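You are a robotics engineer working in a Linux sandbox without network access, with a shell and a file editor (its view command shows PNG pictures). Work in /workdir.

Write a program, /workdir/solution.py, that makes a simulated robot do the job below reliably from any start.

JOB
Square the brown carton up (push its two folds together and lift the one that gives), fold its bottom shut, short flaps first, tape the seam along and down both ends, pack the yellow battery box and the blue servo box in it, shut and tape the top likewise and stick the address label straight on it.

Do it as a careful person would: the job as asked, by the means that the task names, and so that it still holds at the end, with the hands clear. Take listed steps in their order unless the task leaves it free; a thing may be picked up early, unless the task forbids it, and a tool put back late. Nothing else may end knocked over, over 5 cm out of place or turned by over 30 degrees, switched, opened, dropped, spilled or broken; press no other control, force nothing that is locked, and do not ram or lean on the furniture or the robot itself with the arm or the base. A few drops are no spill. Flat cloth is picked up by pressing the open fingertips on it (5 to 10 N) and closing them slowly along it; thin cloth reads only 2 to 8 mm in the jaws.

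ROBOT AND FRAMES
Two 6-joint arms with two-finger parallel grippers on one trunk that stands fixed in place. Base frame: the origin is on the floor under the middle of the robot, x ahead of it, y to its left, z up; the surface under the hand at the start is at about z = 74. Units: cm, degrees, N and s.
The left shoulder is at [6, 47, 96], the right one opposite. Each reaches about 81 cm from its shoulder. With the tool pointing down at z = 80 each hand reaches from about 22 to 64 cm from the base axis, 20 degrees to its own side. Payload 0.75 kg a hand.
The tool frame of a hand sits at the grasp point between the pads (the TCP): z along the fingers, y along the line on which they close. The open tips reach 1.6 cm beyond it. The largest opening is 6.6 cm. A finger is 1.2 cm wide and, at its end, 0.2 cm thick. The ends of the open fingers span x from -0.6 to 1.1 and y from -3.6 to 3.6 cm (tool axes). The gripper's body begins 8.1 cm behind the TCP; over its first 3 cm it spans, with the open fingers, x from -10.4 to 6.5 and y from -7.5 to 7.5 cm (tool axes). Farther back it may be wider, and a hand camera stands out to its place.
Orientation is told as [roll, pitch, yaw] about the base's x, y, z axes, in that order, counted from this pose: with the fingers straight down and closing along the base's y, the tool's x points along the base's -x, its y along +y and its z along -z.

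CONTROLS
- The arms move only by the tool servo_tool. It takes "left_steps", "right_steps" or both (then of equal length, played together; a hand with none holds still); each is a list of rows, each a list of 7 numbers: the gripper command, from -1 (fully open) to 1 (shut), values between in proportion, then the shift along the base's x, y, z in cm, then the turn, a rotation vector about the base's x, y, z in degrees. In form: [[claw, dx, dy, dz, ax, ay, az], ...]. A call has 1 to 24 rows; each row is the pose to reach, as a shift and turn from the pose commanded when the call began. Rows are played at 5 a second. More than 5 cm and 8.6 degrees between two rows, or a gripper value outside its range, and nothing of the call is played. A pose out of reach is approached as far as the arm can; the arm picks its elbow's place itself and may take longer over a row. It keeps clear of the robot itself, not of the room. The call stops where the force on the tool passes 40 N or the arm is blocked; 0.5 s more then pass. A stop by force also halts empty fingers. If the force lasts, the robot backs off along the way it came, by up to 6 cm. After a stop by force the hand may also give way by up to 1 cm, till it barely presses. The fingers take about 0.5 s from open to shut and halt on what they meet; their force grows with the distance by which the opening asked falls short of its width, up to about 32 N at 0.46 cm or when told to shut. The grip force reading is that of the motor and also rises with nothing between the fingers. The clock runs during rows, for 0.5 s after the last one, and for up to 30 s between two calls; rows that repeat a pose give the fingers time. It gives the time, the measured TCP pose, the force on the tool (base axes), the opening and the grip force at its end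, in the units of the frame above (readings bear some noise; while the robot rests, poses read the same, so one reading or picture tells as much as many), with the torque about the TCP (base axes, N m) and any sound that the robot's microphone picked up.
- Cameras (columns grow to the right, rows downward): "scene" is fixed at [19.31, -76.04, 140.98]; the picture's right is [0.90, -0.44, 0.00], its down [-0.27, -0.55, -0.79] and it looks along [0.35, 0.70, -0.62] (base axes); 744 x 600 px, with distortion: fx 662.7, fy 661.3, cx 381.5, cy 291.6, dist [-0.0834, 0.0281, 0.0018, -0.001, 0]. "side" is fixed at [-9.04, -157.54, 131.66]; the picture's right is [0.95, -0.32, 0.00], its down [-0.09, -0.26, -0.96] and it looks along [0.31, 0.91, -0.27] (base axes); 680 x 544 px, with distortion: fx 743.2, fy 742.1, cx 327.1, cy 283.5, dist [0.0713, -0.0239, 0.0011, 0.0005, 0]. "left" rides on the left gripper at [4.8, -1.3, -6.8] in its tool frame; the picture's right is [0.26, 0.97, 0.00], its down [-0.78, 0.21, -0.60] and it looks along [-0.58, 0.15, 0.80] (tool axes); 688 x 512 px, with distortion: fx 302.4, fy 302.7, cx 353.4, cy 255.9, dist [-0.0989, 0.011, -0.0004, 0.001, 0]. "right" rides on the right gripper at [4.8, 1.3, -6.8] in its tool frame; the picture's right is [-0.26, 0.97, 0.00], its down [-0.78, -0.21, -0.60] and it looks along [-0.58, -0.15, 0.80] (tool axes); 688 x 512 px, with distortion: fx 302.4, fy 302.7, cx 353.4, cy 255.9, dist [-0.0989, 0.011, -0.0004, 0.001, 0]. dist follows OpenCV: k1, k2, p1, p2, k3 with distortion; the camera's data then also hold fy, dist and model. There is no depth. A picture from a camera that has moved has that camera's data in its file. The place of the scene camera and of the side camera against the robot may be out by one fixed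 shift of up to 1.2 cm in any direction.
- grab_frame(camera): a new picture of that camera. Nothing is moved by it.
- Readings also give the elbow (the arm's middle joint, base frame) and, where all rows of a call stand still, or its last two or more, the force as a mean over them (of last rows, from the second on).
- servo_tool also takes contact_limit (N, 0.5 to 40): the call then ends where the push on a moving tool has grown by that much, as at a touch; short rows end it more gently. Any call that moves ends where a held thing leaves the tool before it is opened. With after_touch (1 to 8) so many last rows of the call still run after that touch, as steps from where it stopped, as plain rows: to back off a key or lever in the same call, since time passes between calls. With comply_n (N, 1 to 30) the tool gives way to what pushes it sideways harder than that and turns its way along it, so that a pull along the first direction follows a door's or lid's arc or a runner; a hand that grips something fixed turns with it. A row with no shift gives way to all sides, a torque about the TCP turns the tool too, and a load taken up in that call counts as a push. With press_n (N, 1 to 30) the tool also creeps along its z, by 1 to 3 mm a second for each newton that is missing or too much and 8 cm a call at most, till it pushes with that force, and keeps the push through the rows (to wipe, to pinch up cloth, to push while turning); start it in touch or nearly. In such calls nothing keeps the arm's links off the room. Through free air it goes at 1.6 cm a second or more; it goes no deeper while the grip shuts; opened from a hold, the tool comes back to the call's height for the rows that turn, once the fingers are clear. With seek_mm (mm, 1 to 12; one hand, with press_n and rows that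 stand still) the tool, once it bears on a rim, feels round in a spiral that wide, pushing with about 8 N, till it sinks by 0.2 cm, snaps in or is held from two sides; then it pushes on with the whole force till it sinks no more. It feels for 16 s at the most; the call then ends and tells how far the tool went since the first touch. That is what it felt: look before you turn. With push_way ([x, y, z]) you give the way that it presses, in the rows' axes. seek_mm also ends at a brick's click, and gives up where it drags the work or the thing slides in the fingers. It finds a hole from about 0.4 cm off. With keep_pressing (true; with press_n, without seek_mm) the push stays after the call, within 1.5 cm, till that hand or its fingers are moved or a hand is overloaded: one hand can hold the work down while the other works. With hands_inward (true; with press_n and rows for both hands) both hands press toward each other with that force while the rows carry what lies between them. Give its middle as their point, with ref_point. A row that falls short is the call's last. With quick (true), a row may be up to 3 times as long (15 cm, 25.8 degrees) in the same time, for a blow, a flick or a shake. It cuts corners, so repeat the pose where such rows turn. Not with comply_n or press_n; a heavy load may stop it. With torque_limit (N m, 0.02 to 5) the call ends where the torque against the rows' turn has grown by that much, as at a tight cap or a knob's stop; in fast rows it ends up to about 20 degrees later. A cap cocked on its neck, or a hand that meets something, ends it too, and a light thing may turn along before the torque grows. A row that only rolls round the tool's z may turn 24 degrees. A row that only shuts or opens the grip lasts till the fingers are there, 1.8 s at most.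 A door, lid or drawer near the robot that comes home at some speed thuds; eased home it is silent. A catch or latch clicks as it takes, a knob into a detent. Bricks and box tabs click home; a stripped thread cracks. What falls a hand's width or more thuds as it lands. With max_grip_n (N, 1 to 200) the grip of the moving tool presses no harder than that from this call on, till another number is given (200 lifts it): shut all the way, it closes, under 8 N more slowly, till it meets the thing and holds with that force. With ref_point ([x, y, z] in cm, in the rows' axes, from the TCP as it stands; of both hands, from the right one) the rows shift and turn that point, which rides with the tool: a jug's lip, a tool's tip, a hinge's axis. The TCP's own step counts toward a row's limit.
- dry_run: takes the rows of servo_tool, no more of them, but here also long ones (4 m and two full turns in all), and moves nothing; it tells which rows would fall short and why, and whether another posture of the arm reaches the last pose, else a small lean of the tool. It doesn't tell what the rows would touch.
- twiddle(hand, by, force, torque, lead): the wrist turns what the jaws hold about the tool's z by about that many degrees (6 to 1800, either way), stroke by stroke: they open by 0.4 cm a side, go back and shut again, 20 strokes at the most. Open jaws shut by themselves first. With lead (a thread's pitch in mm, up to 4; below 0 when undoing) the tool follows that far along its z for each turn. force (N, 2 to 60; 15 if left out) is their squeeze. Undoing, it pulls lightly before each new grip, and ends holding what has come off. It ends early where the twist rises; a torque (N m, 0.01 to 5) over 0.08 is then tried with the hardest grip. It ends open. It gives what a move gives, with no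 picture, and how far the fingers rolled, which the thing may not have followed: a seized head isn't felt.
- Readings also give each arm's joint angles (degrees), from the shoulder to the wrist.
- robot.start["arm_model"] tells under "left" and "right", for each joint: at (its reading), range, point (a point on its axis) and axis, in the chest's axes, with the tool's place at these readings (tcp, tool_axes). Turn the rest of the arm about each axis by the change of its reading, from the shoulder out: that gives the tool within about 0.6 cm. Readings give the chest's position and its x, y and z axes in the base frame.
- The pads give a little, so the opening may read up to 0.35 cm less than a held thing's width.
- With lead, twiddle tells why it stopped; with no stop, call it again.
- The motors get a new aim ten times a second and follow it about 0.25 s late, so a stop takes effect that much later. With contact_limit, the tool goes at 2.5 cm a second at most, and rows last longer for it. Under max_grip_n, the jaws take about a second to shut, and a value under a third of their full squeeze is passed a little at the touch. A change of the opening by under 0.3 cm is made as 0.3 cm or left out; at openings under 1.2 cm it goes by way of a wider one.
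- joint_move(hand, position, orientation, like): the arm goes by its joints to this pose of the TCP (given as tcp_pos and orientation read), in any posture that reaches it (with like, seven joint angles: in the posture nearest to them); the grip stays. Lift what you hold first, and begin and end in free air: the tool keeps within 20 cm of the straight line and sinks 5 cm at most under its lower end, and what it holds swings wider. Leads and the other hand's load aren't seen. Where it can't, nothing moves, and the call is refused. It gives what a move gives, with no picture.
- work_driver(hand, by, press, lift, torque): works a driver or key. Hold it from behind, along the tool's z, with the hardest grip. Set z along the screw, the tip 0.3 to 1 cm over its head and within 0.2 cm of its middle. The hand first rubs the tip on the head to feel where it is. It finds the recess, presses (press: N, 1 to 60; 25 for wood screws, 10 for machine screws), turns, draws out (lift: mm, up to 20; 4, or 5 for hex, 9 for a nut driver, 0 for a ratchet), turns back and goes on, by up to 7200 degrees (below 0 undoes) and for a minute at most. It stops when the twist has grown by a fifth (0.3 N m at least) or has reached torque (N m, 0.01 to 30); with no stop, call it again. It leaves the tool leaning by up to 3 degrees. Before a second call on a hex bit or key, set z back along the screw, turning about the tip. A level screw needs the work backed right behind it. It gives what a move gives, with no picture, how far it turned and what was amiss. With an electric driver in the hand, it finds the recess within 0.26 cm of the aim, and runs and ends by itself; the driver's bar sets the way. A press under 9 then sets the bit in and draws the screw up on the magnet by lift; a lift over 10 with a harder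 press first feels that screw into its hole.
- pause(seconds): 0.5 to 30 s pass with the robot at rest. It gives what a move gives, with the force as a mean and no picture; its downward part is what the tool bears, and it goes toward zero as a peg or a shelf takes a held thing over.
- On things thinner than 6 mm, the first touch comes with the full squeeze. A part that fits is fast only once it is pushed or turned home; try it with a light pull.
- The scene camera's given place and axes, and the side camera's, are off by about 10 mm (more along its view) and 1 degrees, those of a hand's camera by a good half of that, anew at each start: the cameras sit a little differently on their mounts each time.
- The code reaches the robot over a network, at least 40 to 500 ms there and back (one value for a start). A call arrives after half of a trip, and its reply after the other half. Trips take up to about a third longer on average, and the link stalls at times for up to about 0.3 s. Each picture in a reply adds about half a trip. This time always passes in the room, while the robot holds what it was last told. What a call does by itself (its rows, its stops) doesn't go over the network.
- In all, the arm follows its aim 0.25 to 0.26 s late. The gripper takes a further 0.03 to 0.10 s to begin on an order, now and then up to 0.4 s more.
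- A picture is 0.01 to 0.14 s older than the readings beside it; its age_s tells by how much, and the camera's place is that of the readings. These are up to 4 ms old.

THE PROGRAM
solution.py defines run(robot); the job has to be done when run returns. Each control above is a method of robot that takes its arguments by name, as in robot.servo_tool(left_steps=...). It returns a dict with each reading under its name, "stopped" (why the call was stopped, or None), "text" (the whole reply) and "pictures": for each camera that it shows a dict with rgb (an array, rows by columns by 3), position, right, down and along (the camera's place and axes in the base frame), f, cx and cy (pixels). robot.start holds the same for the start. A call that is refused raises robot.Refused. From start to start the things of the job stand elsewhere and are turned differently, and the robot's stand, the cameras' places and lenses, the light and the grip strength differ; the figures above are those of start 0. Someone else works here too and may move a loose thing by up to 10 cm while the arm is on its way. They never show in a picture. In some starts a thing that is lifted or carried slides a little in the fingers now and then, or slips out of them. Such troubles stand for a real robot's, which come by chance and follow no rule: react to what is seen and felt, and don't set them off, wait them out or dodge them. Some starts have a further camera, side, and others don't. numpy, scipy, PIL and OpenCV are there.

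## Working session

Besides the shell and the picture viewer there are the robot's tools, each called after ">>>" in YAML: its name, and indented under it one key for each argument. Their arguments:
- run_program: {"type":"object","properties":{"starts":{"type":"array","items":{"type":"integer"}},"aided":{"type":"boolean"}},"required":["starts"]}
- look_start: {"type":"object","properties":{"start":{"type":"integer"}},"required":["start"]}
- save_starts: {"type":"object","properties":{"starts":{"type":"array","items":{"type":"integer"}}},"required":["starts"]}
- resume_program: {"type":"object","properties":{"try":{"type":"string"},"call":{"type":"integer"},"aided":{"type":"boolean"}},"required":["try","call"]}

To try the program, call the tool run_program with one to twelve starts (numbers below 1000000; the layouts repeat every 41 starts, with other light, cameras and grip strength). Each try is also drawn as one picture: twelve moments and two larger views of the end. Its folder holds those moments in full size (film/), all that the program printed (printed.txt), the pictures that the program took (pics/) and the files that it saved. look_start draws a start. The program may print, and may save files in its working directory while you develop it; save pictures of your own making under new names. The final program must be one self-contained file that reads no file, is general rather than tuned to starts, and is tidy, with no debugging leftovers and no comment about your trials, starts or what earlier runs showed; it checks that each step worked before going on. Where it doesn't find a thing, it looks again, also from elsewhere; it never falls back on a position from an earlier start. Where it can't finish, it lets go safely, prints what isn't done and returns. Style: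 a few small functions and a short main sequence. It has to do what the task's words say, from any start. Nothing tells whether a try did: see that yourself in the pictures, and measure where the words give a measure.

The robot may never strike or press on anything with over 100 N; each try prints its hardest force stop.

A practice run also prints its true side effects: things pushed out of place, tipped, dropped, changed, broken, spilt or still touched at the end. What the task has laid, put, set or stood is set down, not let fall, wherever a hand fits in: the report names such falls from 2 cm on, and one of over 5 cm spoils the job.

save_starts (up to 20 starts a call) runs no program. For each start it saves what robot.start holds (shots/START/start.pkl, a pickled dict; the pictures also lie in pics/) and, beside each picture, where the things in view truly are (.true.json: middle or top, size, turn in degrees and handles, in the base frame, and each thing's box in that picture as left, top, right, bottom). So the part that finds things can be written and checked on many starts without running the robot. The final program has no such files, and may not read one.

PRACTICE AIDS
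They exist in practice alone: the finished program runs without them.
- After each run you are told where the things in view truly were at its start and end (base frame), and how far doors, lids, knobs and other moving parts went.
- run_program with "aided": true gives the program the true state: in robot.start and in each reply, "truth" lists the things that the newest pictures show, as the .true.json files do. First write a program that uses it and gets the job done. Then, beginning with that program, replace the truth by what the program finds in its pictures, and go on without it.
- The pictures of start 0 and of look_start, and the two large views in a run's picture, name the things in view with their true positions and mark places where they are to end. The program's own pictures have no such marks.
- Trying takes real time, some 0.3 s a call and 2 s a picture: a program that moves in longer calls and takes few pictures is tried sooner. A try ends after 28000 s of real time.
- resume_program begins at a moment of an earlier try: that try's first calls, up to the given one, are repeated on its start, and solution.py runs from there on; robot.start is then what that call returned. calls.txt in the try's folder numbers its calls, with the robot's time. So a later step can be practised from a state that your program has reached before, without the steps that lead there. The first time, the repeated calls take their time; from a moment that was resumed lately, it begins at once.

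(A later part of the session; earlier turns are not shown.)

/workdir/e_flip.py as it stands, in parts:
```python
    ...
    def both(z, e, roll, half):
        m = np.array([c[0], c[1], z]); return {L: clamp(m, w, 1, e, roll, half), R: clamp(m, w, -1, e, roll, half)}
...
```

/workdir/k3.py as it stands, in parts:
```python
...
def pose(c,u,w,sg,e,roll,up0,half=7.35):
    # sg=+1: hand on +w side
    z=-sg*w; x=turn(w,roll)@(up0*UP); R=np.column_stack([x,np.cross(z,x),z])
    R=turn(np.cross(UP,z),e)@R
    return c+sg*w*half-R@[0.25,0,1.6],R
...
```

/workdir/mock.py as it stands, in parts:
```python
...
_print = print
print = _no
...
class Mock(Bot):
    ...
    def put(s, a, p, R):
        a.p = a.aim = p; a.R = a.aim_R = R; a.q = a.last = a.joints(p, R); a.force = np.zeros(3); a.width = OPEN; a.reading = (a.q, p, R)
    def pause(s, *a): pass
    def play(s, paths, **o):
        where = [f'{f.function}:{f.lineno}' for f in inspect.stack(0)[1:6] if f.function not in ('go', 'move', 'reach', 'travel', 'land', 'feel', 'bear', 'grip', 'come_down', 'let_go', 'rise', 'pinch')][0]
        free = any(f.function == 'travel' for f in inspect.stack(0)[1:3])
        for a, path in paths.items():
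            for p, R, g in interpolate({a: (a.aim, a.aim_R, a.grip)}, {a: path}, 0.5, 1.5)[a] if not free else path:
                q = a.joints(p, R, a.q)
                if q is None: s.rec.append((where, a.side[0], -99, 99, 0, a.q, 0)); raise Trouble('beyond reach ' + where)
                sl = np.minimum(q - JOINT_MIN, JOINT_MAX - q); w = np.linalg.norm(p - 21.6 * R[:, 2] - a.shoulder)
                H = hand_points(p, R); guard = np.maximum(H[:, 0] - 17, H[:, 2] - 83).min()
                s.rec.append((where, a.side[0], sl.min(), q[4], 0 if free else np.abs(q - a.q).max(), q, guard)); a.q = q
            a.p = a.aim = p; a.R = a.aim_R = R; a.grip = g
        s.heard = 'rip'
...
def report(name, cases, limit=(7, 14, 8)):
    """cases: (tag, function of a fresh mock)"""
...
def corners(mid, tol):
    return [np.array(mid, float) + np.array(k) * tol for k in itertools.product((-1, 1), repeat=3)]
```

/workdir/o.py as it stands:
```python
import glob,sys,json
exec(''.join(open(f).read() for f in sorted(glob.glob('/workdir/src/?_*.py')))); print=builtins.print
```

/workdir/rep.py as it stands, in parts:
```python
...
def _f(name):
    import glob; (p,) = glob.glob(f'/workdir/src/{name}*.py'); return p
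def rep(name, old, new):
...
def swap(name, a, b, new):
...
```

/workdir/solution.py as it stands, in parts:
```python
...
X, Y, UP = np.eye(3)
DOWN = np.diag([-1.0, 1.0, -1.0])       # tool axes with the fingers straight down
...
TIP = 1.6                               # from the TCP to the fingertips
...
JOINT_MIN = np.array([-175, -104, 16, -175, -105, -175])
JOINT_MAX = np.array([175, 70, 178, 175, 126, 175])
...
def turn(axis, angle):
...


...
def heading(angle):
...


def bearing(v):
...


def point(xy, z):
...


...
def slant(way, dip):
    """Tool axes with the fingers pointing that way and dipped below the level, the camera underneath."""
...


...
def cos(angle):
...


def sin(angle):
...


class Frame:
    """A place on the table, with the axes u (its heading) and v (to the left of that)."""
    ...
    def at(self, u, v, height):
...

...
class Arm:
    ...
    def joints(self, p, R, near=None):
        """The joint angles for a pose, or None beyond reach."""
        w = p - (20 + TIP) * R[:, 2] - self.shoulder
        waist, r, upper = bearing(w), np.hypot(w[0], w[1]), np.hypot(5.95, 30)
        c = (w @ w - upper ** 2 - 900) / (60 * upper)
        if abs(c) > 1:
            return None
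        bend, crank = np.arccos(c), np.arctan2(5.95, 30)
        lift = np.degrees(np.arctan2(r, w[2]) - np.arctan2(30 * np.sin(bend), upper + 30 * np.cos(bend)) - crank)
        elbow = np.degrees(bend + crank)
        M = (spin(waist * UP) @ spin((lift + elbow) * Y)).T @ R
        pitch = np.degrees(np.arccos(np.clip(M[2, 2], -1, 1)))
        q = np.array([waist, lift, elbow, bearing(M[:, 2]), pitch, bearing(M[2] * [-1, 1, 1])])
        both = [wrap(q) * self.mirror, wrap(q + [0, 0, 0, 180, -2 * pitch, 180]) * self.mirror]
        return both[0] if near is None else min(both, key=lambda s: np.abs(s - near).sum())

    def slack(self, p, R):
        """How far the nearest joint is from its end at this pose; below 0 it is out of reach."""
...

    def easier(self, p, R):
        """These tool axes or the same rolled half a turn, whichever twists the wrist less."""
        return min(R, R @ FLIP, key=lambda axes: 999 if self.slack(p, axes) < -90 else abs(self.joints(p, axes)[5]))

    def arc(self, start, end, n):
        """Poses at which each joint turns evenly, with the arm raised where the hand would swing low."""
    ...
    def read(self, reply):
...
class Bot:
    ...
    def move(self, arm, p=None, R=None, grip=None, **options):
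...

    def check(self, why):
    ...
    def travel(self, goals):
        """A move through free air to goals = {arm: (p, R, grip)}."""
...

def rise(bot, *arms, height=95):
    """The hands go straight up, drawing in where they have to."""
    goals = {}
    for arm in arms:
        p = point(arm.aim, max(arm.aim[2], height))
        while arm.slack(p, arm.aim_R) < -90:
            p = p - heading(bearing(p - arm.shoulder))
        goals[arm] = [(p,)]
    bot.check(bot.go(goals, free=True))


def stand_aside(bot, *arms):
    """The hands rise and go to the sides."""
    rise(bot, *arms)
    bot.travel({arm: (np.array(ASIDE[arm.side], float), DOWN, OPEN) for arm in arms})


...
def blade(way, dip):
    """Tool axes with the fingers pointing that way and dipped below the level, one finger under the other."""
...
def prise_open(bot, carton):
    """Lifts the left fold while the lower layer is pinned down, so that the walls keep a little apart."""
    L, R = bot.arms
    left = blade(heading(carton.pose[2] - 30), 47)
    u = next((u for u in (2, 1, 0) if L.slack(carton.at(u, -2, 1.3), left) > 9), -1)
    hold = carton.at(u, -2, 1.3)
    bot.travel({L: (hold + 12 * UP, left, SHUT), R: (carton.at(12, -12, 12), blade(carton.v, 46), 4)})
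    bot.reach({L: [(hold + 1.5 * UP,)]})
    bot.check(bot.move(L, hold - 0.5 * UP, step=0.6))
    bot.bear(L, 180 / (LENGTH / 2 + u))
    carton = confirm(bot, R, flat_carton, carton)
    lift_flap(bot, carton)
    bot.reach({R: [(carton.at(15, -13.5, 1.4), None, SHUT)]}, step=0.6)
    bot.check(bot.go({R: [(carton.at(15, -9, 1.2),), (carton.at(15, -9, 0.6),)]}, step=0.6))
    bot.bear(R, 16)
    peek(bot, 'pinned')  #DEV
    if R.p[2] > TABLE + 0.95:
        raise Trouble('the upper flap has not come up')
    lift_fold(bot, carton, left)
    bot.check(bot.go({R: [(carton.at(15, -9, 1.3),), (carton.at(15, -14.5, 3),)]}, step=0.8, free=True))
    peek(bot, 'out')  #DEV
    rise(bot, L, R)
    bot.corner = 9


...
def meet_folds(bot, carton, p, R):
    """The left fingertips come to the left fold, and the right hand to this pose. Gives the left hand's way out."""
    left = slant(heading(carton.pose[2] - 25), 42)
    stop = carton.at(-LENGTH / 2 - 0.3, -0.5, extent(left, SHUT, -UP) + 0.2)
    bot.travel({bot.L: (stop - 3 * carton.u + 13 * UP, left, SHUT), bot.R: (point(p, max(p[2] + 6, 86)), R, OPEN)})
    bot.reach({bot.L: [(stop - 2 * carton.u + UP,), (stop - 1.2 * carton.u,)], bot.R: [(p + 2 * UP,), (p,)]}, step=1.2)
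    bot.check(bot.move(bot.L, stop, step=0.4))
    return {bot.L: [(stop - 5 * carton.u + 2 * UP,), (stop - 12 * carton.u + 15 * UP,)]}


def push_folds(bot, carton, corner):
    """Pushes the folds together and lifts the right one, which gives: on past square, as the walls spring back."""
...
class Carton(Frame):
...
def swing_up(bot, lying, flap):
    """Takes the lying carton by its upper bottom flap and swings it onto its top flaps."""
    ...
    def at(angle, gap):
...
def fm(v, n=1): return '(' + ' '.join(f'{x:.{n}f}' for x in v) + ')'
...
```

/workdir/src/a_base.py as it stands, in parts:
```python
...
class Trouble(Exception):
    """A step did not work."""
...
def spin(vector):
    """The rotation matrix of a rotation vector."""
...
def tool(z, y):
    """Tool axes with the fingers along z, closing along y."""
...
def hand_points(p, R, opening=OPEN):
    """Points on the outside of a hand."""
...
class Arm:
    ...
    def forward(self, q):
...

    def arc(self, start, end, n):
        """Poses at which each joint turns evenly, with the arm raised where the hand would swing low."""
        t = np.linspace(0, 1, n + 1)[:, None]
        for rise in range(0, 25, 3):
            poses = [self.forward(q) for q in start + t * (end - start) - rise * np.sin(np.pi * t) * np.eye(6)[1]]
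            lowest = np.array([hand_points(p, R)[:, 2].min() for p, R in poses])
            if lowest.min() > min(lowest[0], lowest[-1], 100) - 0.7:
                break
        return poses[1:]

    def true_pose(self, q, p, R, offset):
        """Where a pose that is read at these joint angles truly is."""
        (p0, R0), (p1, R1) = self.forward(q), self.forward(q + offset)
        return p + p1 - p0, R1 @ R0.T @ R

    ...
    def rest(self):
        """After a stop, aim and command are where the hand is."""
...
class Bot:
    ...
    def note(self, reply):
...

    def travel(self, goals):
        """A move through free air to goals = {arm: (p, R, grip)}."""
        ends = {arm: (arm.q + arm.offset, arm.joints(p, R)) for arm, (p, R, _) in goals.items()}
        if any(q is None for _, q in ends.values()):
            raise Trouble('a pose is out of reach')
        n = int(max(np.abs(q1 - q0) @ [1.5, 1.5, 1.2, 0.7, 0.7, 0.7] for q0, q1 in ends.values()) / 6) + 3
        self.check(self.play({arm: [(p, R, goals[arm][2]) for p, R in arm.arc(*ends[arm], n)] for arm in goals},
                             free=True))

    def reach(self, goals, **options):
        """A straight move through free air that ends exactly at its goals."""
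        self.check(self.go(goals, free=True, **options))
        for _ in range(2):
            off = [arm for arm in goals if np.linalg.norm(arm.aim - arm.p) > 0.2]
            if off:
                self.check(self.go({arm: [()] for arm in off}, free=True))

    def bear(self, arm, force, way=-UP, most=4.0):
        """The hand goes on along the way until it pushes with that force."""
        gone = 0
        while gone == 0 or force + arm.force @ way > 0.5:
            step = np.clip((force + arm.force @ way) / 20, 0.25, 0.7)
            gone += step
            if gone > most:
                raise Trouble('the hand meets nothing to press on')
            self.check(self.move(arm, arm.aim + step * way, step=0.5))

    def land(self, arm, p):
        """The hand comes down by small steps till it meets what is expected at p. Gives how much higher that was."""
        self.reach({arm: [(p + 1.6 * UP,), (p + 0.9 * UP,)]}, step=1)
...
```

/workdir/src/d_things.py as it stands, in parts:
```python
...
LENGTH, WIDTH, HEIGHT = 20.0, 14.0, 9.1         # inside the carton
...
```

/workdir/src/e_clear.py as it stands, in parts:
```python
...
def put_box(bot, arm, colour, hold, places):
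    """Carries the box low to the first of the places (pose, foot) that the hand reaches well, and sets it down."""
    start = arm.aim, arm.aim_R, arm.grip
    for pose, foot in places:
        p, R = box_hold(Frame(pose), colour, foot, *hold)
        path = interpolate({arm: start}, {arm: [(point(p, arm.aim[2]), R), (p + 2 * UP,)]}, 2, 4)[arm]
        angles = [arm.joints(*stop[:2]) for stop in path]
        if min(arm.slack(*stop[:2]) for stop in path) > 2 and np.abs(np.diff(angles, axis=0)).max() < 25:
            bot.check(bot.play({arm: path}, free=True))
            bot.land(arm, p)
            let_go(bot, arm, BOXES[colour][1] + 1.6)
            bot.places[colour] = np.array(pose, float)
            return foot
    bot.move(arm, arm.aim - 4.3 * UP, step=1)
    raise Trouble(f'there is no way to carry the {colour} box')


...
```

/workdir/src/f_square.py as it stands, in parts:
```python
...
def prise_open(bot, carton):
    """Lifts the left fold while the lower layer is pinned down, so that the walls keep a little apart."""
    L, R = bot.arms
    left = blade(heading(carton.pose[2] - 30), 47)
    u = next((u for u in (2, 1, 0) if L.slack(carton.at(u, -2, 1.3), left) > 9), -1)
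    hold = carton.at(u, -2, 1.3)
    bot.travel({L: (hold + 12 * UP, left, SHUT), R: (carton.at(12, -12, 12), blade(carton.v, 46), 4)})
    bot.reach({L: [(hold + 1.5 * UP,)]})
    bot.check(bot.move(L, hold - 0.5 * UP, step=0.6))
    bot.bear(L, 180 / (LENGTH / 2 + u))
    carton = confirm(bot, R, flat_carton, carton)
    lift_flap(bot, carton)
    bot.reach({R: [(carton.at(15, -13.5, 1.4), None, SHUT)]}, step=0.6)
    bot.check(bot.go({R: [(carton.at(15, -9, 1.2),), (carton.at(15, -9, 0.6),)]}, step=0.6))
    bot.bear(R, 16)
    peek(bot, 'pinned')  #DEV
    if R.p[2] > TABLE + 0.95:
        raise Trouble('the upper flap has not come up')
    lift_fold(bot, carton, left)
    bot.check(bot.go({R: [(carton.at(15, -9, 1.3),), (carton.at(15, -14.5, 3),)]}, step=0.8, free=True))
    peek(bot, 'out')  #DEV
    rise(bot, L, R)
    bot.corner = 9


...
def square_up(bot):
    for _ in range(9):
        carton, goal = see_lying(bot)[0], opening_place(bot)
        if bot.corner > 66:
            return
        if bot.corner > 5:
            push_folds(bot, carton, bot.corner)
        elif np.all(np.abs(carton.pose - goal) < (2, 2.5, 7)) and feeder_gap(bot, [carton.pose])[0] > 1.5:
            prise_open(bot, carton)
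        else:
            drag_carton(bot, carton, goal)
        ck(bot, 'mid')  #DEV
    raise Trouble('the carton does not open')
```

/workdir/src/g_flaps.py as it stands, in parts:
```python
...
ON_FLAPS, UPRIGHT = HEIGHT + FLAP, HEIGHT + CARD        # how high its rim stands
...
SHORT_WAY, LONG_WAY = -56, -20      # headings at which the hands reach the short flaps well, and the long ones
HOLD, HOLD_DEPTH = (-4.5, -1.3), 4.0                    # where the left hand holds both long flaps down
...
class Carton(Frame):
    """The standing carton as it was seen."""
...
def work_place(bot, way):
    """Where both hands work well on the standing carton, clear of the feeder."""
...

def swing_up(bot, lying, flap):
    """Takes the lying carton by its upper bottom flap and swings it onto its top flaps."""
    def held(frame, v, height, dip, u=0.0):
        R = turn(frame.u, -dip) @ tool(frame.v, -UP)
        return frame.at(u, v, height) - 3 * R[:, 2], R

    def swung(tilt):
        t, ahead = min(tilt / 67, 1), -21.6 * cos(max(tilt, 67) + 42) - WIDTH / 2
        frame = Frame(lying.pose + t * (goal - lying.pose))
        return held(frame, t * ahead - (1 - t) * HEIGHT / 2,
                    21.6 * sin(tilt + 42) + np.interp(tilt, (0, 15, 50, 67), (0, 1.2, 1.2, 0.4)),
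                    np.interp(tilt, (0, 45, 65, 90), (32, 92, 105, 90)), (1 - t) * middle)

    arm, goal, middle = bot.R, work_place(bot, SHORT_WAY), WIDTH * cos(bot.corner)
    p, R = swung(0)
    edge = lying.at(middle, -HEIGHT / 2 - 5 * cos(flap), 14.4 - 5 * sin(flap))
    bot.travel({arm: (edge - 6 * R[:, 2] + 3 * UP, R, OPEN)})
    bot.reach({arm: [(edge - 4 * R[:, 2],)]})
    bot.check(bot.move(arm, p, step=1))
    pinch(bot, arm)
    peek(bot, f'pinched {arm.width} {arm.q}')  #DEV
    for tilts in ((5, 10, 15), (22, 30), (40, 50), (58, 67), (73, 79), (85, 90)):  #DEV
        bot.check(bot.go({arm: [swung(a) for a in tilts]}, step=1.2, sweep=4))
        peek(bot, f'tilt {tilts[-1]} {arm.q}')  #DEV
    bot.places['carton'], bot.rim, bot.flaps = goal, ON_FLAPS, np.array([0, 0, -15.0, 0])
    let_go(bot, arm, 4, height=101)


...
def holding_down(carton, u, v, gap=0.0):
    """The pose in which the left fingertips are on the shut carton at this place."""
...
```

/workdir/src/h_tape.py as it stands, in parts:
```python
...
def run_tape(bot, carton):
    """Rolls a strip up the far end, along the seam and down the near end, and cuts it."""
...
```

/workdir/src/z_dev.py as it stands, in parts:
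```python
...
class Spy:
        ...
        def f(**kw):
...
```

```bash
cd /workdir && for d in runs/113_* runs/114_*; do echo -n "$(basename $d): "; awk '/== 3/{f=1} /== 5/{f=0} f' $d/log.txt | grep -E "\] (seen|dragged|pinned|at edge|flap 55|closed in|at 135|pinched)" | sed -E 's/^\[[0-9]+\] ([a-z]+( [a-z0-9]+)?).* C\(([-0-9.]+) ([-0-9.]+) [0-9.]+\) ([-0-9]+).*/\1(\3 \4 \5)/' | tr '\n' ' ' | cut -c1-420; echo; done
```

```text
113_start13: seen(37.1 2.9 -91) dragged(38.3 -6.1 -64) seen(38.3 -6.1 -63) seen(38.6 -6.5 -64) at edge(39.1 -7.4 -63) flap 55(39.4 -7.2 -61) pinned(39.4 -7.1 -60) seen(39.8 -7.4 -62) closed in(39.7 -7.2 -62) at 135(40.3 -7.8 -62) seen bbf(40.1 -7.7 -62) seen bbf(40.1 -7.7 -62) pinched 0(40.2 -7.5 -62) 

113_start16: seen(50.2 -17.3 -100) dragged(50.2 -17.3 -100) seen(50.2 -17.3 -100) dragged(50.2 -17.3 -100) seen(50.2 -17.3 -100) seen(50.2 -17.3 -100) 

113_start24: seen(49.6 -4.0 -135) dragged(42.9 -6.0 -90) seen(42.8 -6.1 -89) dragged(41.0 -6.7 -77) seen(40.9 -6.9 -78) dragged(40.6 -6.6 -74) seen(40.4 -6.8 -74) dragged(39.7 -7.1 -68) seen(39.5 -7.4 -68) dragged(39.5 -7.3 -67) seen(39.4 -7.4 -67) dragged(39.3 -7.2 -65) seen(39.3 -7.3 -65) at edge(39.9 -8.3 -64) flap 55(40.3 -8.1 -62) pinned(40.3 -8.1 -61) seen(40.7 -8.7 -61) closed in(40.5 -8.2 -61) at 135(41.0 -9.1 -61) seen b

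113_start38: seen(39.1 0.7 -100) dragged(37.8 -6.3 -62) seen(38.1 -7.0 -63) at edge(38.5 -7.8 -62) flap 55(38.8 -7.7 -61) pinned(38.8 -7.6 -60) seen(39.0 -7.8 -60) closed in(38.8 -7.2 -60) at 135(39.3 -7.8 -60) seen bbf(39.1 -7.7 -59) seen bbf(39.1 -7.7 -59) pinched 0(39.0 -7.7 -60) 

114_start1: seen(44.5 2.9 -98) dragged(39.2 -7.7 -61) seen(39.1 -7.5 -62) at edge(39.7 -8.3 -62) flap 55(40.2 -8.0 -59) pinned(40.2 -7.9 -58) seen(40.5 -8.9 -55) dragged(38.5 -8.3 -55) seen(38.4 -8.2 -55) at edge(38.8 -8.9 -55) flap 55(39.0 -8.9 -54) 

114_start14: 
114_start16: seen(50.1 -17.3 -100) dragged(50.1 -17.3 -100) seen(50.1 -17.3 -100) dragged(50.1 -17.3 -100) seen(50.1 -17.3 -100) at edge(50.1 -17.3 -100) flap 55(50.1 -17.3 -100) pinned(50.1 -17.3 -100) seen(38.4 -18.2 -57) closed in(38.0 -17.8 -56) at 135(38.6 -18.2 -56) seen bbf(37.9 -17.4 -55) seen bbf(37.9 -17.4 -55) pinched 0(38.0 -17.3 -55) 

114_start21: seen(41.7 -5.7 -52) dragged(39.4 -7.4 -59) seen(39.3 -7.4 -59) at edge(39.8 -8.1 -58) flap 55(40.1 -7.8 -56) pinned(40.2 -7.8 -55) seen(40.4 -8.3 -55) closed in(40.2 -8.1 -55) at 135(40.7 -8.3 -54) seen bbf(40.2 -7.8 -54) seen bbf(40.2 -7.8 -54) pinched 0(40.2 -7.8 -54) 

114_start22: seen(30.6 -10.3 -81) dragged(38.8 -8.5 -61) seen(38.8 -8.4 -61) at edge(39.3 -9.4 -61) flap 55(39.6 -9.3 -59) seen(39.2 -7.4 -61) dragged(39.0 -8.6 -61) seen(38.6 -8.1 -61) at edge(39.1 -8.9 -60) flap 55(39.4 -8.8 -59) seen(38.8 -7.1 -60) dragged(39.0 -8.7 -61) seen(38.7 -8.2 -62) at edge(39.2 -8.9 -61) flap 55(39.4 -8.8 -60) pinned(39.4 -8.8 -58) 

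114_start23: 
114_start24: seen(49.6 -3.9 -135) dragged(39.3 -8.3 -61) seen(39.0 -8.0 -60) at edge(39.3 -8.8 -60) flap 55(39.7 -8.5 -58) pinned(39.6 -8.5 -57) seen(40.2 -9.3 -57) closed in(40.0 -8.8 -57) at 135(40.2 -9.4 -57) seen bbf(39.9 -9.0 -57) seen bbf(39.9 -9.0 -57) pinched 0(40.0 -8.9 -57) 

114_start25: seen(33.9 -13.0 -53) dragged(38.0 -11.7 -59) seen(37.7 -11.4 -59) at edge(38.2 -12.3 -59) flap 55(38.3 -12.2 -58) seen(38.0 -9.4 -59) dragged(38.2 -11.7 -59) seen(37.8 -11.2 -59) at edge(38.3 -12.2 -59) flap 55(38.7 -12.0 -56) 

114_start30: seen(37.2 3.2 -74) dragged(37.2 3.2 -74) seen(37.2 3.2 -74) at edge(37.2 3.2 -74) flap 55(37.2 3.2 -74) pinned(37.2 3.2 -74) seen(39.8 -8.2 -57) closed in(39.7 -8.0 -57) at 135(40.1 -8.5 -57) seen bbf(39.7 -7.7 -57) seen bbf(39.7 -7.7 -57) pinched 0(39.7 -7.7 -57) 

114_start34: seen(28.2 -4.6 -86) dragged(38.6 -7.6 -61) seen(38.6 -7.6 -61) at edge(39.0 -8.3 -61) flap 55(39.4 -8.1 -59) pinned(39.4 -8.1 -58) seen(39.7 -8.4 -57) closed in(39.4 -7.9 -57) at 135(39.9 -8.6 -57) seen bbf(39.3 -7.8 -57) seen bbf(39.3 -7.8 -57) pinched 0(39.3 -7.8 -57) 

114_start5: 
114_start8: seen(51.1 -5.9 -92) dragged(39.6 -7.7 -61) seen(39.4 -7.6 -61) at edge(39.9 -8.3 -61) flap 55(40.3 -8.1 -59) pinned(40.3 -8.0 -58) seen(40.8 -8.2 -60) closed in(40.5 -7.8 -60) at 135(41.1 -8.2 -60) seen bbf(41.0 -8.4 -60) seen bbf(41.0 -8.4 -60) pinched 0(41.2 -8.2 -60) 
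```

```bash
cd /workdir && python3 - <<'E'
exec(open('/workdir/rep.py').read())
rep('a_', """        return both[0] if near is None else min(both, key=lambda s: np.abs(s - near).sum())
""", """        if near is None:
            return both[int(abs(q[3]) > 120 and pitch < 95)]
        return min(both, key=lambda s: np.abs(s - near).sum())
""")
rep('a_', """    def easier(self, p, R):""", """    def ease(self, poses):
        \"\"\"How far the joints keep from their ends, and the wrist from being straight, on a way through these poses.\"\"\"
        return min(-99 if self.slack(p, R) < -90 else min(self.slack(p, R), abs(self.joints(p, R)[4]) - 8)
                   for p, R, *_ in poses)

    def easier(self, p, R):""")
swap('b_', "def rise(bot", "def stand_aside", '''def rise(bot, *arms, height=95):
    """The hands go up: straight, or with the fingers turning down where the wrist would lock on that way."""
    for arm in arms:
        p = point(arm.aim, max(arm.aim[2], height))
        while arm.slack(p, arm.aim_R) < -90:
            p = p - heading(bearing(p - arm.shoulder))
        if min(abs(arm.joints(stop, arm.aim_R)[4]) for stop in np.linspace(arm.aim, p, 12)) > 7:
            bot.check(bot.move(arm, p, free=True))
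        else:
            bot.travel({arm: (p, turn(np.cross(arm.aim_R[:, 2], -UP), 35) @ arm.aim_R, arm.grip)})


''')
rep('f_', "left = blade(heading(carton.pose[2] - 30), 47)", "left = blade(heading(-89), 47)")
rep('f_', "R: (carton.at(12, -12, 12), blade(carton.v, 46), 4)})", "R: (carton.at(12, -12, 8), blade(carton.v, 40), 4)})")
rep('f_', "left = slant(heading(carton.pose[2] - 25), 42)", "left = slant(heading(-87), 42)")
E
cat > t.py <<'E'
exec(open('mock.py').read())
mids=[np.array([38,-8,-60])+s*np.array([-2.5,-10,3]) for s in (0,0.5,1)]
poses=[p+[0.4,-0.4,0] for m in mids for p in corners(m,(1.6,1.6,4.5))]
report('prise',[(fm(p,0),lambda b,p=p: prise_open(b,Frame(p))) for p in poses])
poses=[p+[1.2,-0.2,4] for p in poses]
report('push',[(fm(p,0),lambda b,p=p: push_folds(b,Frame(p),8)) for p in poses])
def sw(b,p): b.corner=83; swing_up(b,Frame(p),-20)
report('swing',[(fm(p,0),lambda b,p=p: sw(b,p)) for p in poses])
E
python3 t.py; grep -n "" solution.py | sed -n '1p'; cat src/?_*.py | grep -n "" > /tmp/all.txt
```

```text
## prise
   prise_open:1123 l slack 4 @(38 -20 -62) q(61 66 23 23 54 54)
   prise_open:1123 r slack 5 @(34 -20 -62) q(18 2 173 -12 -45 -89) | q5 -45 @(34 -20 -62) q(18 2 173 -12 -45 -89)
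   prise_open:1124 l slack -4 @(38 -20 -62) q(61 74 28 28 42 47)
   prise_open:1125 l slack -7 @(38 -20 -62) q(61 77 26 29 42 46)
   prise_open:1126 l slack -8 @(38 -20 -62) q(61 78 24 29 42 46)
   lift_flap:1081 r slack 5 @(34 -20 -62) q(18 5 173 -11 -48 -90) | q5 -75 @(34 -20 -62) q(19 37 167 -8 -75 -94)
   lift_flap:1087 r q5 -71 @(34 -20 -62) q(19 33 168 -8 -71 -94) | guard -0 @(34 -20 -62) q(19 32 168 -8 -70 -94)
   lift_flap:1088 r q5 -70 @(34 -20 -62) q(19 33 167 -8 -70 -93) | guard 0 @(34 -20 -62) q(19 33 167 -8 -70 -93)
   lift_flap:1091 r q5 -65 @(34 -20 -62) q(20 30 166 -7 -65 -92) | guard 1 @(34 -17 -62) q(33 28 163 4 -61 -89)
   lift_flap:1093 r slack 5 @(34 -20 -62) q(17 27 173 -9 -69 -94) | q5 -69 @(34 -20 -62) q(17 27 173 -9 -69 -94)
   prise_open:1129 r slack 5 @(34 -20 -62) q(15 28 173 -11 -70 -95) | q5 -77 @(34 -17 -62) q(16 38 169 -9 -77 -96)
   prise_open:1130 r q5 -76 @(34 -17 -62) q(17 37 169 -9 -76 -95) | guard -1 @(34 -17 -62) q(17 37 169 -9 -76 -95)
   prise_open:1131 r q5 -69 @(34 -20 -62) q(7 39 161 -17 -69 -98) | guard 2 @(36 -15 -63) q(27 36 158 0 -64 -90)
   lift_fold:1105 l slack -8 @(38 -20 -62) q(61 78 25 29 42 46) | guard 2 @(34 -20 -52) q(68 47 76 41 21 36)
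   lift_fold:1106 l guard 1 @(34 -20 -52) q(69 47 77 44 20 33)
   lift_fold:1107 l guard 1 @(34 -20 -52) q(69 50 76 48 19 28)
   lift_fold:1109 l guard 2 @(34 -20 -52) q(68 52 74 47 19 29)
   lift_fold:1113 l guard 0 @(34 -20 -52) q(69 47 81 52 17 24)
   prise_open:1136 r slack 5 @(34 -20 -62) q(-7 33 173 -28 -72 -106) | q5 -75 @(34 -17 -62) q(15 33 172 -11 -75 -96)
   prise_open:1138 l guard 0 @(34 -20 -52) q(69 47 81 51 18 26)
   prise_open:1138 r slack -4 @(40 -7 -64) q(47 -21 150 103 -17 -179) | q5 -73 @(34 -17 -62) q(15 30 173 -11 -73 -95)
   TROUBLE a pose is out of reach 1 (38 -20 -52)
## push
   meet_folds:1152 l guard 2 @(36 -20 -48) q(65 42 91 86 16 -101)
   push_folds:1176 l guard -0 @(36 -17 -48) q(64 38 106 118 19 -135)
## swing
   swing_up:1297 r slack 3 @(39 -20 -48) q(23 -43 162 72 17 -172) | q5 -4 @(40 -15 -50) q(43 -32 156 56 -4 -144)
   swing_up:1298 r slack -2 @(39 -20 -48) q(23 -41 162 83 16 177) | q5 -17 @(40 -15 -50) q(43 -19 158 9 -17 -97)
   swing_up:1299 r slack 3 @(36 -17 -48) q(46 -11 158 -172 25 85) | q5 -25 @(36 -20 -48) q(37 -15 162 -10 -25 -84)
   swing_up:1303 r slack -3 @(39 -20 -48) q(35 -16 147 88 4 178) | q5 -21 @(39 -17 -48) q(39 -8 152 -5 -21 -86)
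1:"""Sets up a flat carton, tapes its bottom, packs two boxes, tapes its top and sticks the label on.
```

```bash
cd /workdir && sed -i 's/s.rec.append((where, a.side\[0\], sl.min(), q\[4\],/s.rec.append((where, a.side[0], sl.min(), 99 if free else abs(q[4]),/' mock.py && python3 - <<'E'
exec(open('/workdir/rep.py').read())
swap('g_', "def swing_up(", "    bot.travel({arm: (edge", '''def swing_up(bot, lying, flap):
    """Takes the lying carton by its upper bottom flap and swings it onto its top flaps."""
    def swung(tilt, skew):
        t, ahead = min(tilt / 67, 1), -21.6 * cos(max(tilt, 67) + 42) - WIDTH / 2
        frame = Frame(lying.pose + t * (goal - lying.pose))
        R = turn(frame.u, -np.interp(tilt, (0, 45, 65, 90), (32, 92, 105, 90))) @ tool(frame.v, -UP)
        hinge = frame.at((1 - t) * middle, t * ahead - (1 - t) * HEIGHT / 2,
                         21.6 * sin(tilt + 42) + np.interp(tilt, (0, 15, 50, 67), (0, 1.2, 1.2, 0.4)))
        return hinge - 3 * R[:, 2], R @ turn(Y, skew)

    arm, goal, middle = bot.R, work_place(bot, SHORT_WAY), WIDTH * cos(bot.corner)
    skew = max(range(-25, 26, 5), key=lambda a: min(arm.ease([swung(tilt, a) for tilt in range(0, 91, 3)]), 9) - abs(a) / 9)
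    print('   skew', skew)  #DEV
    p, R = swung(0, skew)
    edge = p - (2 * cos(flap) + 0.5) * lying.v + (-5 * sin(flap) - 1.6) * UP
''')
rep('g_', "[swung(a) for a in tilts]", "[swung(a, skew) for a in tilts]")
E
grep -n "edge = " -A6 src/g_flaps.py | head -12
python3 - <<'E'
import numpy as np
# old edge point vs pinch point, in the lying frame
s=lambda a:np.sin(np.radians(a)); c=lambda a:np.cos(np.radians(a))
p=np.array([-9.1/2,21.6*s(42)])-3*np.array([c(32),-s(32)])
for flap in (-15,-25,-30):
    e=np.array([-9.1/2-5*c(flap),14.4-5*s(flap)]); print(flap,e-p)
E
```

```text
96:    edge = p - (2 * cos(flap) + 0.5) * lying.v + (-5 * sin(flap) - 1.6) * UP
97-    bot.travel({arm: (edge - 6 * R[:, 2] + 3 * UP, R, OPEN)})
98-    bot.reach({arm: [(edge - 4 * R[:, 2],)]})
99-    bot.check(bot.move(arm, p, step=1))
100-    pinch(bot, arm)
101-    peek(bot, f'pinched {arm.width} {arm.q}')  #DEV
102-    for tilts in ((5, 10, 15), (22, 30), (40, 50), (58, 67), (73, 79), (85, 90)):  #DEV
--
260:    (L, R), astride_edge = bot.arms, blade(-carton.v, 45)
261-    left = [(p + OPEN / 2 * astride_edge[:, 1], astride_edge, OPEN)
262-            for p, _, _ in folding(carton, LEFT, min(carton.flaps[LEFT], 0), astride_edge, SHUT, 2)]
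263-    right = folding(carton, RIGHT, min(carton.flaps[RIGHT], 0), slant(carton.v, 50), OPEN, 1.4)
-15 [-2.28548484 -0.34888366]
-25 [-1.98739465  0.47011242]
-30 [-1.78598273  0.85702111]
```

```bash
cd /workdir && python3 - <<'E'
exec(open('/workdir/rep.py').read())
rep('g_', "edge = p - (2 * cos(flap) + 0.5) * lying.v + (-5 * sin(flap) - 1.6) * UP", "edge = lying.at(middle, -HEIGHT / 2 - 5 * cos(flap), 14.4 - 5 * sin(flap))")
rep('f_', "u = next((u for u in (2, 1, 0) if L.slack(carton.at(u, -2, 1.3), left) > 9), -1)", "u = next((u for u in (2, 1, 0, -1) if L.slack(carton.at(u, -2, 1.3), left) > 9), -2)")
E
cat > t.py <<'E'
exec(open('mock.py').read())
mids=[np.array([38,-8,-60])+s*np.array([-2.5,-10,3]) for s in (0,0.5,1)]
poses=[p+[0.4,-0.4,0] for m in mids for p in corners(m,(1.6,1.6,4.5))]
report('prise',[(fm(p,0),lambda b,p=p: prise_open(b,Frame(p))) for p in poses])
poses=[p+[1.2,-0.2,4] for p in poses]
def sw(b,p):
    global print
    b.corner=83; print=lambda *a: _print(a[1],end=' '); swing_up(b,Frame(p),-20); print=_no
report('swing',[(fm(p,0),lambda b,p=p: sw(b,p)) for p in poses])
E
python3 t.py
```

```text
## prise
   prise_open:1123 r slack 5 @(34 -20 -62) q(18 2 173 -12 -45 -89) | guard 1 @(34 -17 -62) q(34 3 171 6 -43 -91)
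   prise_open:1124 l slack -0 @(38 -20 -52) q(61 70 35 30 39 45)
   prise_open:1125 l slack -3 @(38 -20 -52) q(61 73 34 31 38 44)
   prise_open:1126 l slack -4 @(38 -20 -52) q(61 74 33 31 38 43)
   lift_flap:1081 r slack 5 @(34 -20 -62) q(18 5 173 -11 -48 -90) | guard -0 @(34 -17 -62) q(34 26 167 4 -63 -89)
   lift_flap:1087 r guard -0 @(34 -20 -62) q(19 32 168 -8 -70 -94)
   lift_flap:1088 r guard 0 @(34 -20 -62) q(19 33 167 -8 -70 -93)
   lift_flap:1091 r guard 1 @(34 -17 -62) q(33 28 163 4 -61 -89)
   lift_flap:1093 r slack 5 @(34 -20 -62) q(17 27 173 -9 -69 -94) | guard 0 @(34 -20 -62) q(19 25 169 -8 -64 -93)
   prise_open:1129 r slack 5 @(34 -20 -62) q(15 28 173 -11 -70 -95) | guard -1 @(34 -17 -62) q(23 34 170 -4 -73 -92)
   prise_open:1130 r guard -1 @(34 -17 -62) q(17 37 169 -9 -76 -95)
   prise_open:1131 r guard 2 @(36 -15 -63) q(27 36 158 0 -64 -90)
   lift_fold:1105 l slack -4 @(38 -20 -52) q(61 74 33 31 38 44) | guard 2 @(34 -20 -52) q(68 47 76 41 21 35)
   lift_fold:1106 l guard 1 @(34 -20 -52) q(69 47 77 44 20 33)
   lift_fold:1107 l guard 1 @(34 -20 -52) q(69 50 76 48 19 28)
   lift_fold:1109 l guard 2 @(34 -20 -52) q(68 52 74 47 19 29)
   lift_fold:1113 l guard 0 @(34 -20 -52) q(69 47 81 52 17 24)
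   prise_open:1136 r slack 5 @(34 -20 -62) q(-7 33 173 -28 -72 -106) | guard -1 @(34 -20 -62) q(-3 33 171 -25 -71 -103)
   prise_open:1138 l guard 0 @(34 -20 -52) q(69 47 81 51 18 26)
   prise_open:1138 r slack -4 @(40 -7 -64) q(47 -21 150 103 -17 -179) | q5 9 @(40 -10 -56) q(23 -19 150 -88 -9 -9)
0 5 0 5 0 5 0 5 0 10 0 5 5 10 0 10 5 10 0 10 5 15 5 10 ## swing
   swing_up:1302 r step 9 @(39 -17 -48) q(51 -11 143 -87 18 4)
   swing_up:1305 r slack 1 @(39 -20 -48) q(53 53 17 -15 114 -76)
```

```bash
cd /workdir && python3 - <<'E'
exec(open('/workdir/rep.py').read())
swap('a_', "    def ease(self, poses):", "    def easier(", '''    def ease(self, poses, q=None):
        """How far the joints keep from their ends, and the wrist from locking straight, on a way through the poses."""
        least = 99
        for p, R, *_ in poses:
            q = self.joints(p, R, q)
            if q is None:
                return -99
            least = min(least, *(q - JOINT_MIN), *(JOINT_MAX - q), abs(q[4]) - 8)
        return least

''')
swap('a_', "    def arc(self, start, end, n):", "    def true_pose(", '''    def arc(self, end, n):
        """Joint angles that turn evenly to the end ones, with the arm raised where the hand would swing low."""
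        t, start = np.linspace(0, 1, n + 1)[:, None], self.q + self.offset
        for rise in range(0, 25, 3):
            angles = start + t * (end - start) - rise * np.sin(np.pi * t) * np.eye(6)[1]
            lowest = np.array([hand_points(*self.forward(q))[:, 2].min() for q in angles])
            if lowest.min() > min(lowest[0], lowest[-1], 100) - 0.7:
                break
        return angles[1:]

''')
swap('a_', "    def travel(self, goals):", "    def reach(self", '''    def travel(self, goals):
        """A move through free air to goals = {arm: (p, R, grip)}."""
        ends = {arm: arm.joints(p, R) for arm, (p, R, _) in goals.items()}
        if any(q is None for q in ends.values()):
            raise Trouble('a pose is out of reach')
        for arm, q in ends.items():
            if q[4] * (arm.q + arm.offset)[4] < 0:
                self.bend_wrist(arm, q)
        n = int(max(np.abs(q - arm.q) @ [1.5, 1.5, 1.2, 0.7, 0.7, 0.7] for arm, q in ends.items()) / 6) + 3
        self.check(self.play({arm: [(*arm.forward(q), goals[arm][2]) for q in arm.arc(ends[arm], n)] for arm in goals},
                             free=True))

    def bend_wrist(self, arm, end):
        """Goes toward these joint angles till the wrist is bent their way; the straight wrist is passed by joints."""
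        angles = arm.arc(end, 30)
        bend = angles[:, 4] * np.sign(end[4])
        if bend[0] < -10:
            self.check(self.play({arm: [(*arm.forward(q), arm.grip) for q in angles[bend < -10]]}))
        q = angles[bend >= min(10, bend[-1])][0] - arm.offset
        p, R = arm.forward(q)
        self.note(self.robot.joint_move(hand=arm.side, position=(p - TIP * R[:, 2]).tolist(),
                                        orientation=Rotation.from_matrix(R @ DOWN).as_euler('xyz', degrees=True).tolist(),
                                        like=np.insert(q, 2, 0).tolist()))
        print('   hop', q, arm.q, self.reply['text'][:80].replace('\\n', ' '))  #DEV
        arm.rest()
        arm.told, arm.told_R = p, R

''')
swap('b_', "def rise(bot", "def stand_aside", '''def rise(bot, *arms, height=95):
    """The hands go up: straight, or with the fingers turning down where the wrist would lock on that way."""
    for arm in arms:
        p, R = point(arm.aim, max(arm.aim[2], height)), arm.aim_R
        while arm.slack(p, R) < -90:
            p = p - heading(bearing(p - arm.shoulder))
        if arm.ease([(stop, R) for stop in np.linspace(arm.aim, p, 12)], arm.q) > 0 or R[2, 2] < -0.9:
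            bot.check(bot.move(arm, p, free=True))
        else:
            bot.travel({arm: (p, spin(45 * np.cross(R[:, 2], -UP)) @ R, arm.grip)})


''')
rep('e_', """        angles = [arm.joints(*stop[:2]) for stop in path]
        if min(arm.slack(*stop[:2]) for stop in path) > 2 and np.abs(np.diff(angles, axis=0)).max() < 25:
""", """        if arm.ease(path, arm.q) > 2:
""")
rep('f_', "np.all(np.abs(carton.pose - goal) < (2, 2.5, 7))", "np.all(np.abs(carton.pose - goal - 0.5 * X) < (1.5, 1.7, 4.5))")
s=open('mock.py').read()
s=s.replace("    def pause(s, *a): pass","    def pause(s, *a): pass\n    def bend_wrist(s, arm, end):\n        A = arm.arc(end, 30); b = A[:, 4] * np.sign(end[4]); q = A[b >= min(10, b[-1])][0]; s.put(arm, *arm.forward(q)); arm.q = q; s.hops = getattr(s, 'hops', 0) + 1")
open('mock.py','w').write(s)
E
cat > t.py <<'E'
exec(open('mock.py').read())
mids=[np.array([38,-8,-60])+s*np.array([-2.5,-10,3]) for s in (0,0.5,0.85)]
poses=[p+[0.5,0,0] for m in mids for p in corners(m,(1.5,1.7,4.5))]
report('prise',[(fm(p,0),lambda b,p=p: prise_open(b,Frame(p))) for p in poses])
def C(p,rim,flaps): return Carton(np.r_[p,87.5,flaps],rim)
def st(b,p,rim,f,flaps):
    b.rim=rim; b.flaps=np.array(flaps,float); b.places['carton']=p; f(b,C(p,rim,flaps))
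W=[np.array([37,-12,0.]),np.array([36.4,-13.7,0])]
for rim in (ON_FLAPS,UPRIGHT):
    ps=[p for w in W for p in corners(w+[0,0,-56],(1.5,1.5,5))]
    report(f'short {rim}',[(fm(p,0),lambda b,p=p: st(b,p,rim,fold_short_flaps,[0,0,-15,0])) for p in ps])
    ps=[p for w in W for p in corners(w+[0,0,-20],(1.5,1.5,5))]
    report(f'long {rim}',[(fm(p,0),lambda b,p=p: st(b,p,rim,fold_long_flaps,[0,100,-15,100])) for p in ps])
    def tape(b,c):
        b.put(b.L,*holding_down(c,*HOLD,-1)[:2]); run_tape(b,c)
    report(f'tape {rim}',[(fm(p,0),lambda b,p=p: st(b,p+[0,-0.3,0],rim,tape,[90,100,90,100])) for p in ps])
E
python3 t.py
```

```text
## prise
   prise_open:1145 r slack 7 @(35 -18 -62) q(27 3 171 -1 -44 -90) | guard 1 @(35 -18 -62) q(27 3 171 -1 -44 -90)
   prise_open:1146 l slack 5 @(38 -18 -53) q(60 65 46 35 35 38)
   prise_open:1147 l slack 2 @(38 -18 -53) q(60 68 45 36 34 37)
   prise_open:1148 l slack 1 @(38 -18 -53) q(60 69 44 37 33 36)
   lift_flap:1103 r slack 7 @(35 -18 -62) q(27 5 171 -1 -46 -90) | guard 0 @(35 -18 -62) q(27 24 168 -1 -62 -90)
   lift_flap:1109 r guard 0 @(35 -18 -62) q(27 30 167 -1 -67 -90)
   lift_flap:1110 r guard 1 @(35 -18 -62) q(27 31 165 -1 -67 -90)
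   lift_flap:1113 r guard 2 @(35 -18 -62) q(27 28 164 -1 -62 -90)
   lift_flap:1115 r guard 0 @(35 -18 -62) q(27 24 169 -1 -63 -90)
   prise_open:1151 r guard -1 @(35 -18 -62) q(18 32 170 -8 -72 -94)
   prise_open:1152 r guard -0 @(35 -18 -62) q(9 37 169 -15 -75 -98)
   prise_open:1153 r guard 2 @(36 -11 -63) q(38 35 154 10 -59 -88)
   lift_fold:1127 l slack 2 @(38 -18 -53) q(60 68 44 36 34 36) | guard 2 @(35 -15 -53) q(66 39 92 61 18 13)
   lift_fold:1128 l guard 2 @(35 -15 -53) q(66 39 92 62 18 11)
   lift_fold:1129 l guard 2 @(35 -15 -53) q(65 43 91 72 17 1)
   lift_fold:1131 l guard 2 @(35 -15 -53) q(65 45 89 70 17 3)
   lift_fold:1135 l guard 1 @(35 -15 -53) q(66 41 95 76 16 -3)
   prise_open:1158 r slack 6 @(35 -18 -62) q(6 32 172 -17 -73 -99) | guard -1 @(35 -18 -62) q(8 32 171 -16 -72 -98)
   prise_open:1160 l guard 1 @(35 -15 -53) q(66 40 95 74 16 -1)
   prise_open:1160 r slack -5 @(37 -10 -64) q(48 -30 157 104 -17 180) | q5 8 @(40 -10 -56) q(24 -19 150 -87 -8 -10)
## short 16.1
   crease:1365 l slack -99 @(38 -14 -61) q(63 55 18 -7 99 91) | step 8 @(38 -14 -51) q(65 58 12 -8 100 102)
   leave_short_flaps:1378 l slack 3 @(38 -12 -51) q(65 51 19 -10 106 102)
   TROUBLE beyond reach crease:1365 6 (38 -14 -61)
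## long 16.1
   fold_long_flaps:1494 r q5 13 @(36 -10 -25) q(52 2 129 39 13 -48)
   fold_long_flaps:1499 r q5 14 @(36 -10 -25) q(52 1 129 37 14 -46)
## tape 16.1
## short 9.45
   crease:1365 l slack -3 @(38 -15 -51) q(67 63 13 -9 100 104)
   crease:1367 l slack 1 @(38 -15 -51) q(67 62 17 -9 97 105)
   crease:1371 l slack 2 @(38 -15 -51) q(66 68 22 -9 87 106)
   leave_short_flaps:1376 l slack 4 @(38 -15 -51) q(66 66 25 -9 86 106)
   leave_short_flaps:1378 l slack -3 @(35 -15 -51) q(69 61 13 -10 103 106)
## long 9.45
   fold_long_flaps:1493 r q5 12 @(36 -10 -25) q(48 -9 144 61 12 -73)
   fold_long_flaps:1494 r q5 8 @(36 -10 -25) q(52 9 132 90 8 -100)
   fold_long_flaps:1499 r q5 8 @(36 -10 -25) q(52 8 133 97 8 -107)
## tape 9.45
```

```bash
cd /workdir && cat > t.py <<'E'
exec(open('mock.py').read())
b=Mock(); prise_open(b,Frame((37,-9.7,-64.5)))
for r in b.rec[-60:]:
    if r[1]=='r': _print(r[0],fm(r[5],0))
E
python3 t.py | awk 'NR%2==0'
```

```text
prise_open:1160 (48 22 163 21 -55 -88)
prise_open:1160 (48 18 164 22 -52 -89)
prise_open:1160 (48 14 164 23 -49 -91)
prise_open:1160 (48 11 164 24 -45 -93)
prise_open:1160 (48 7 164 26 -42 -95)
prise_open:1160 (48 3 164 28 -39 -97)
prise_open:1160 (48 -0 164 30 -36 -100)
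prise_open:1160 (48 -4 164 33 -32 -104)
prise_open:1160 (48 -7 164 36 -29 -108)
prise_open:1160 (48 -11 163 41 -26 -113)
prise_open:1160 (48 -14 163 46 -24 -119)
prise_open:1160 (48 -17 162 53 -21 -126)
prise_open:1160 (48 -19 162 60 -20 -134)
prise_open:1160 (48 -22 161 69 -18 -144)
prise_open:1160 (48 -24 160 79 -17 -154)
prise_open:1160 (48 -27 159 90 -17 -165)
prise_open:1160 (48 -29 158 100 -17 -175)
prise_open:1160 (48 -31 157 109 -18 175)
prise_open:1160 (48 -32 156 116 -19 167)
prise_open:1160 (48 -34 155 123 -20 160)
```

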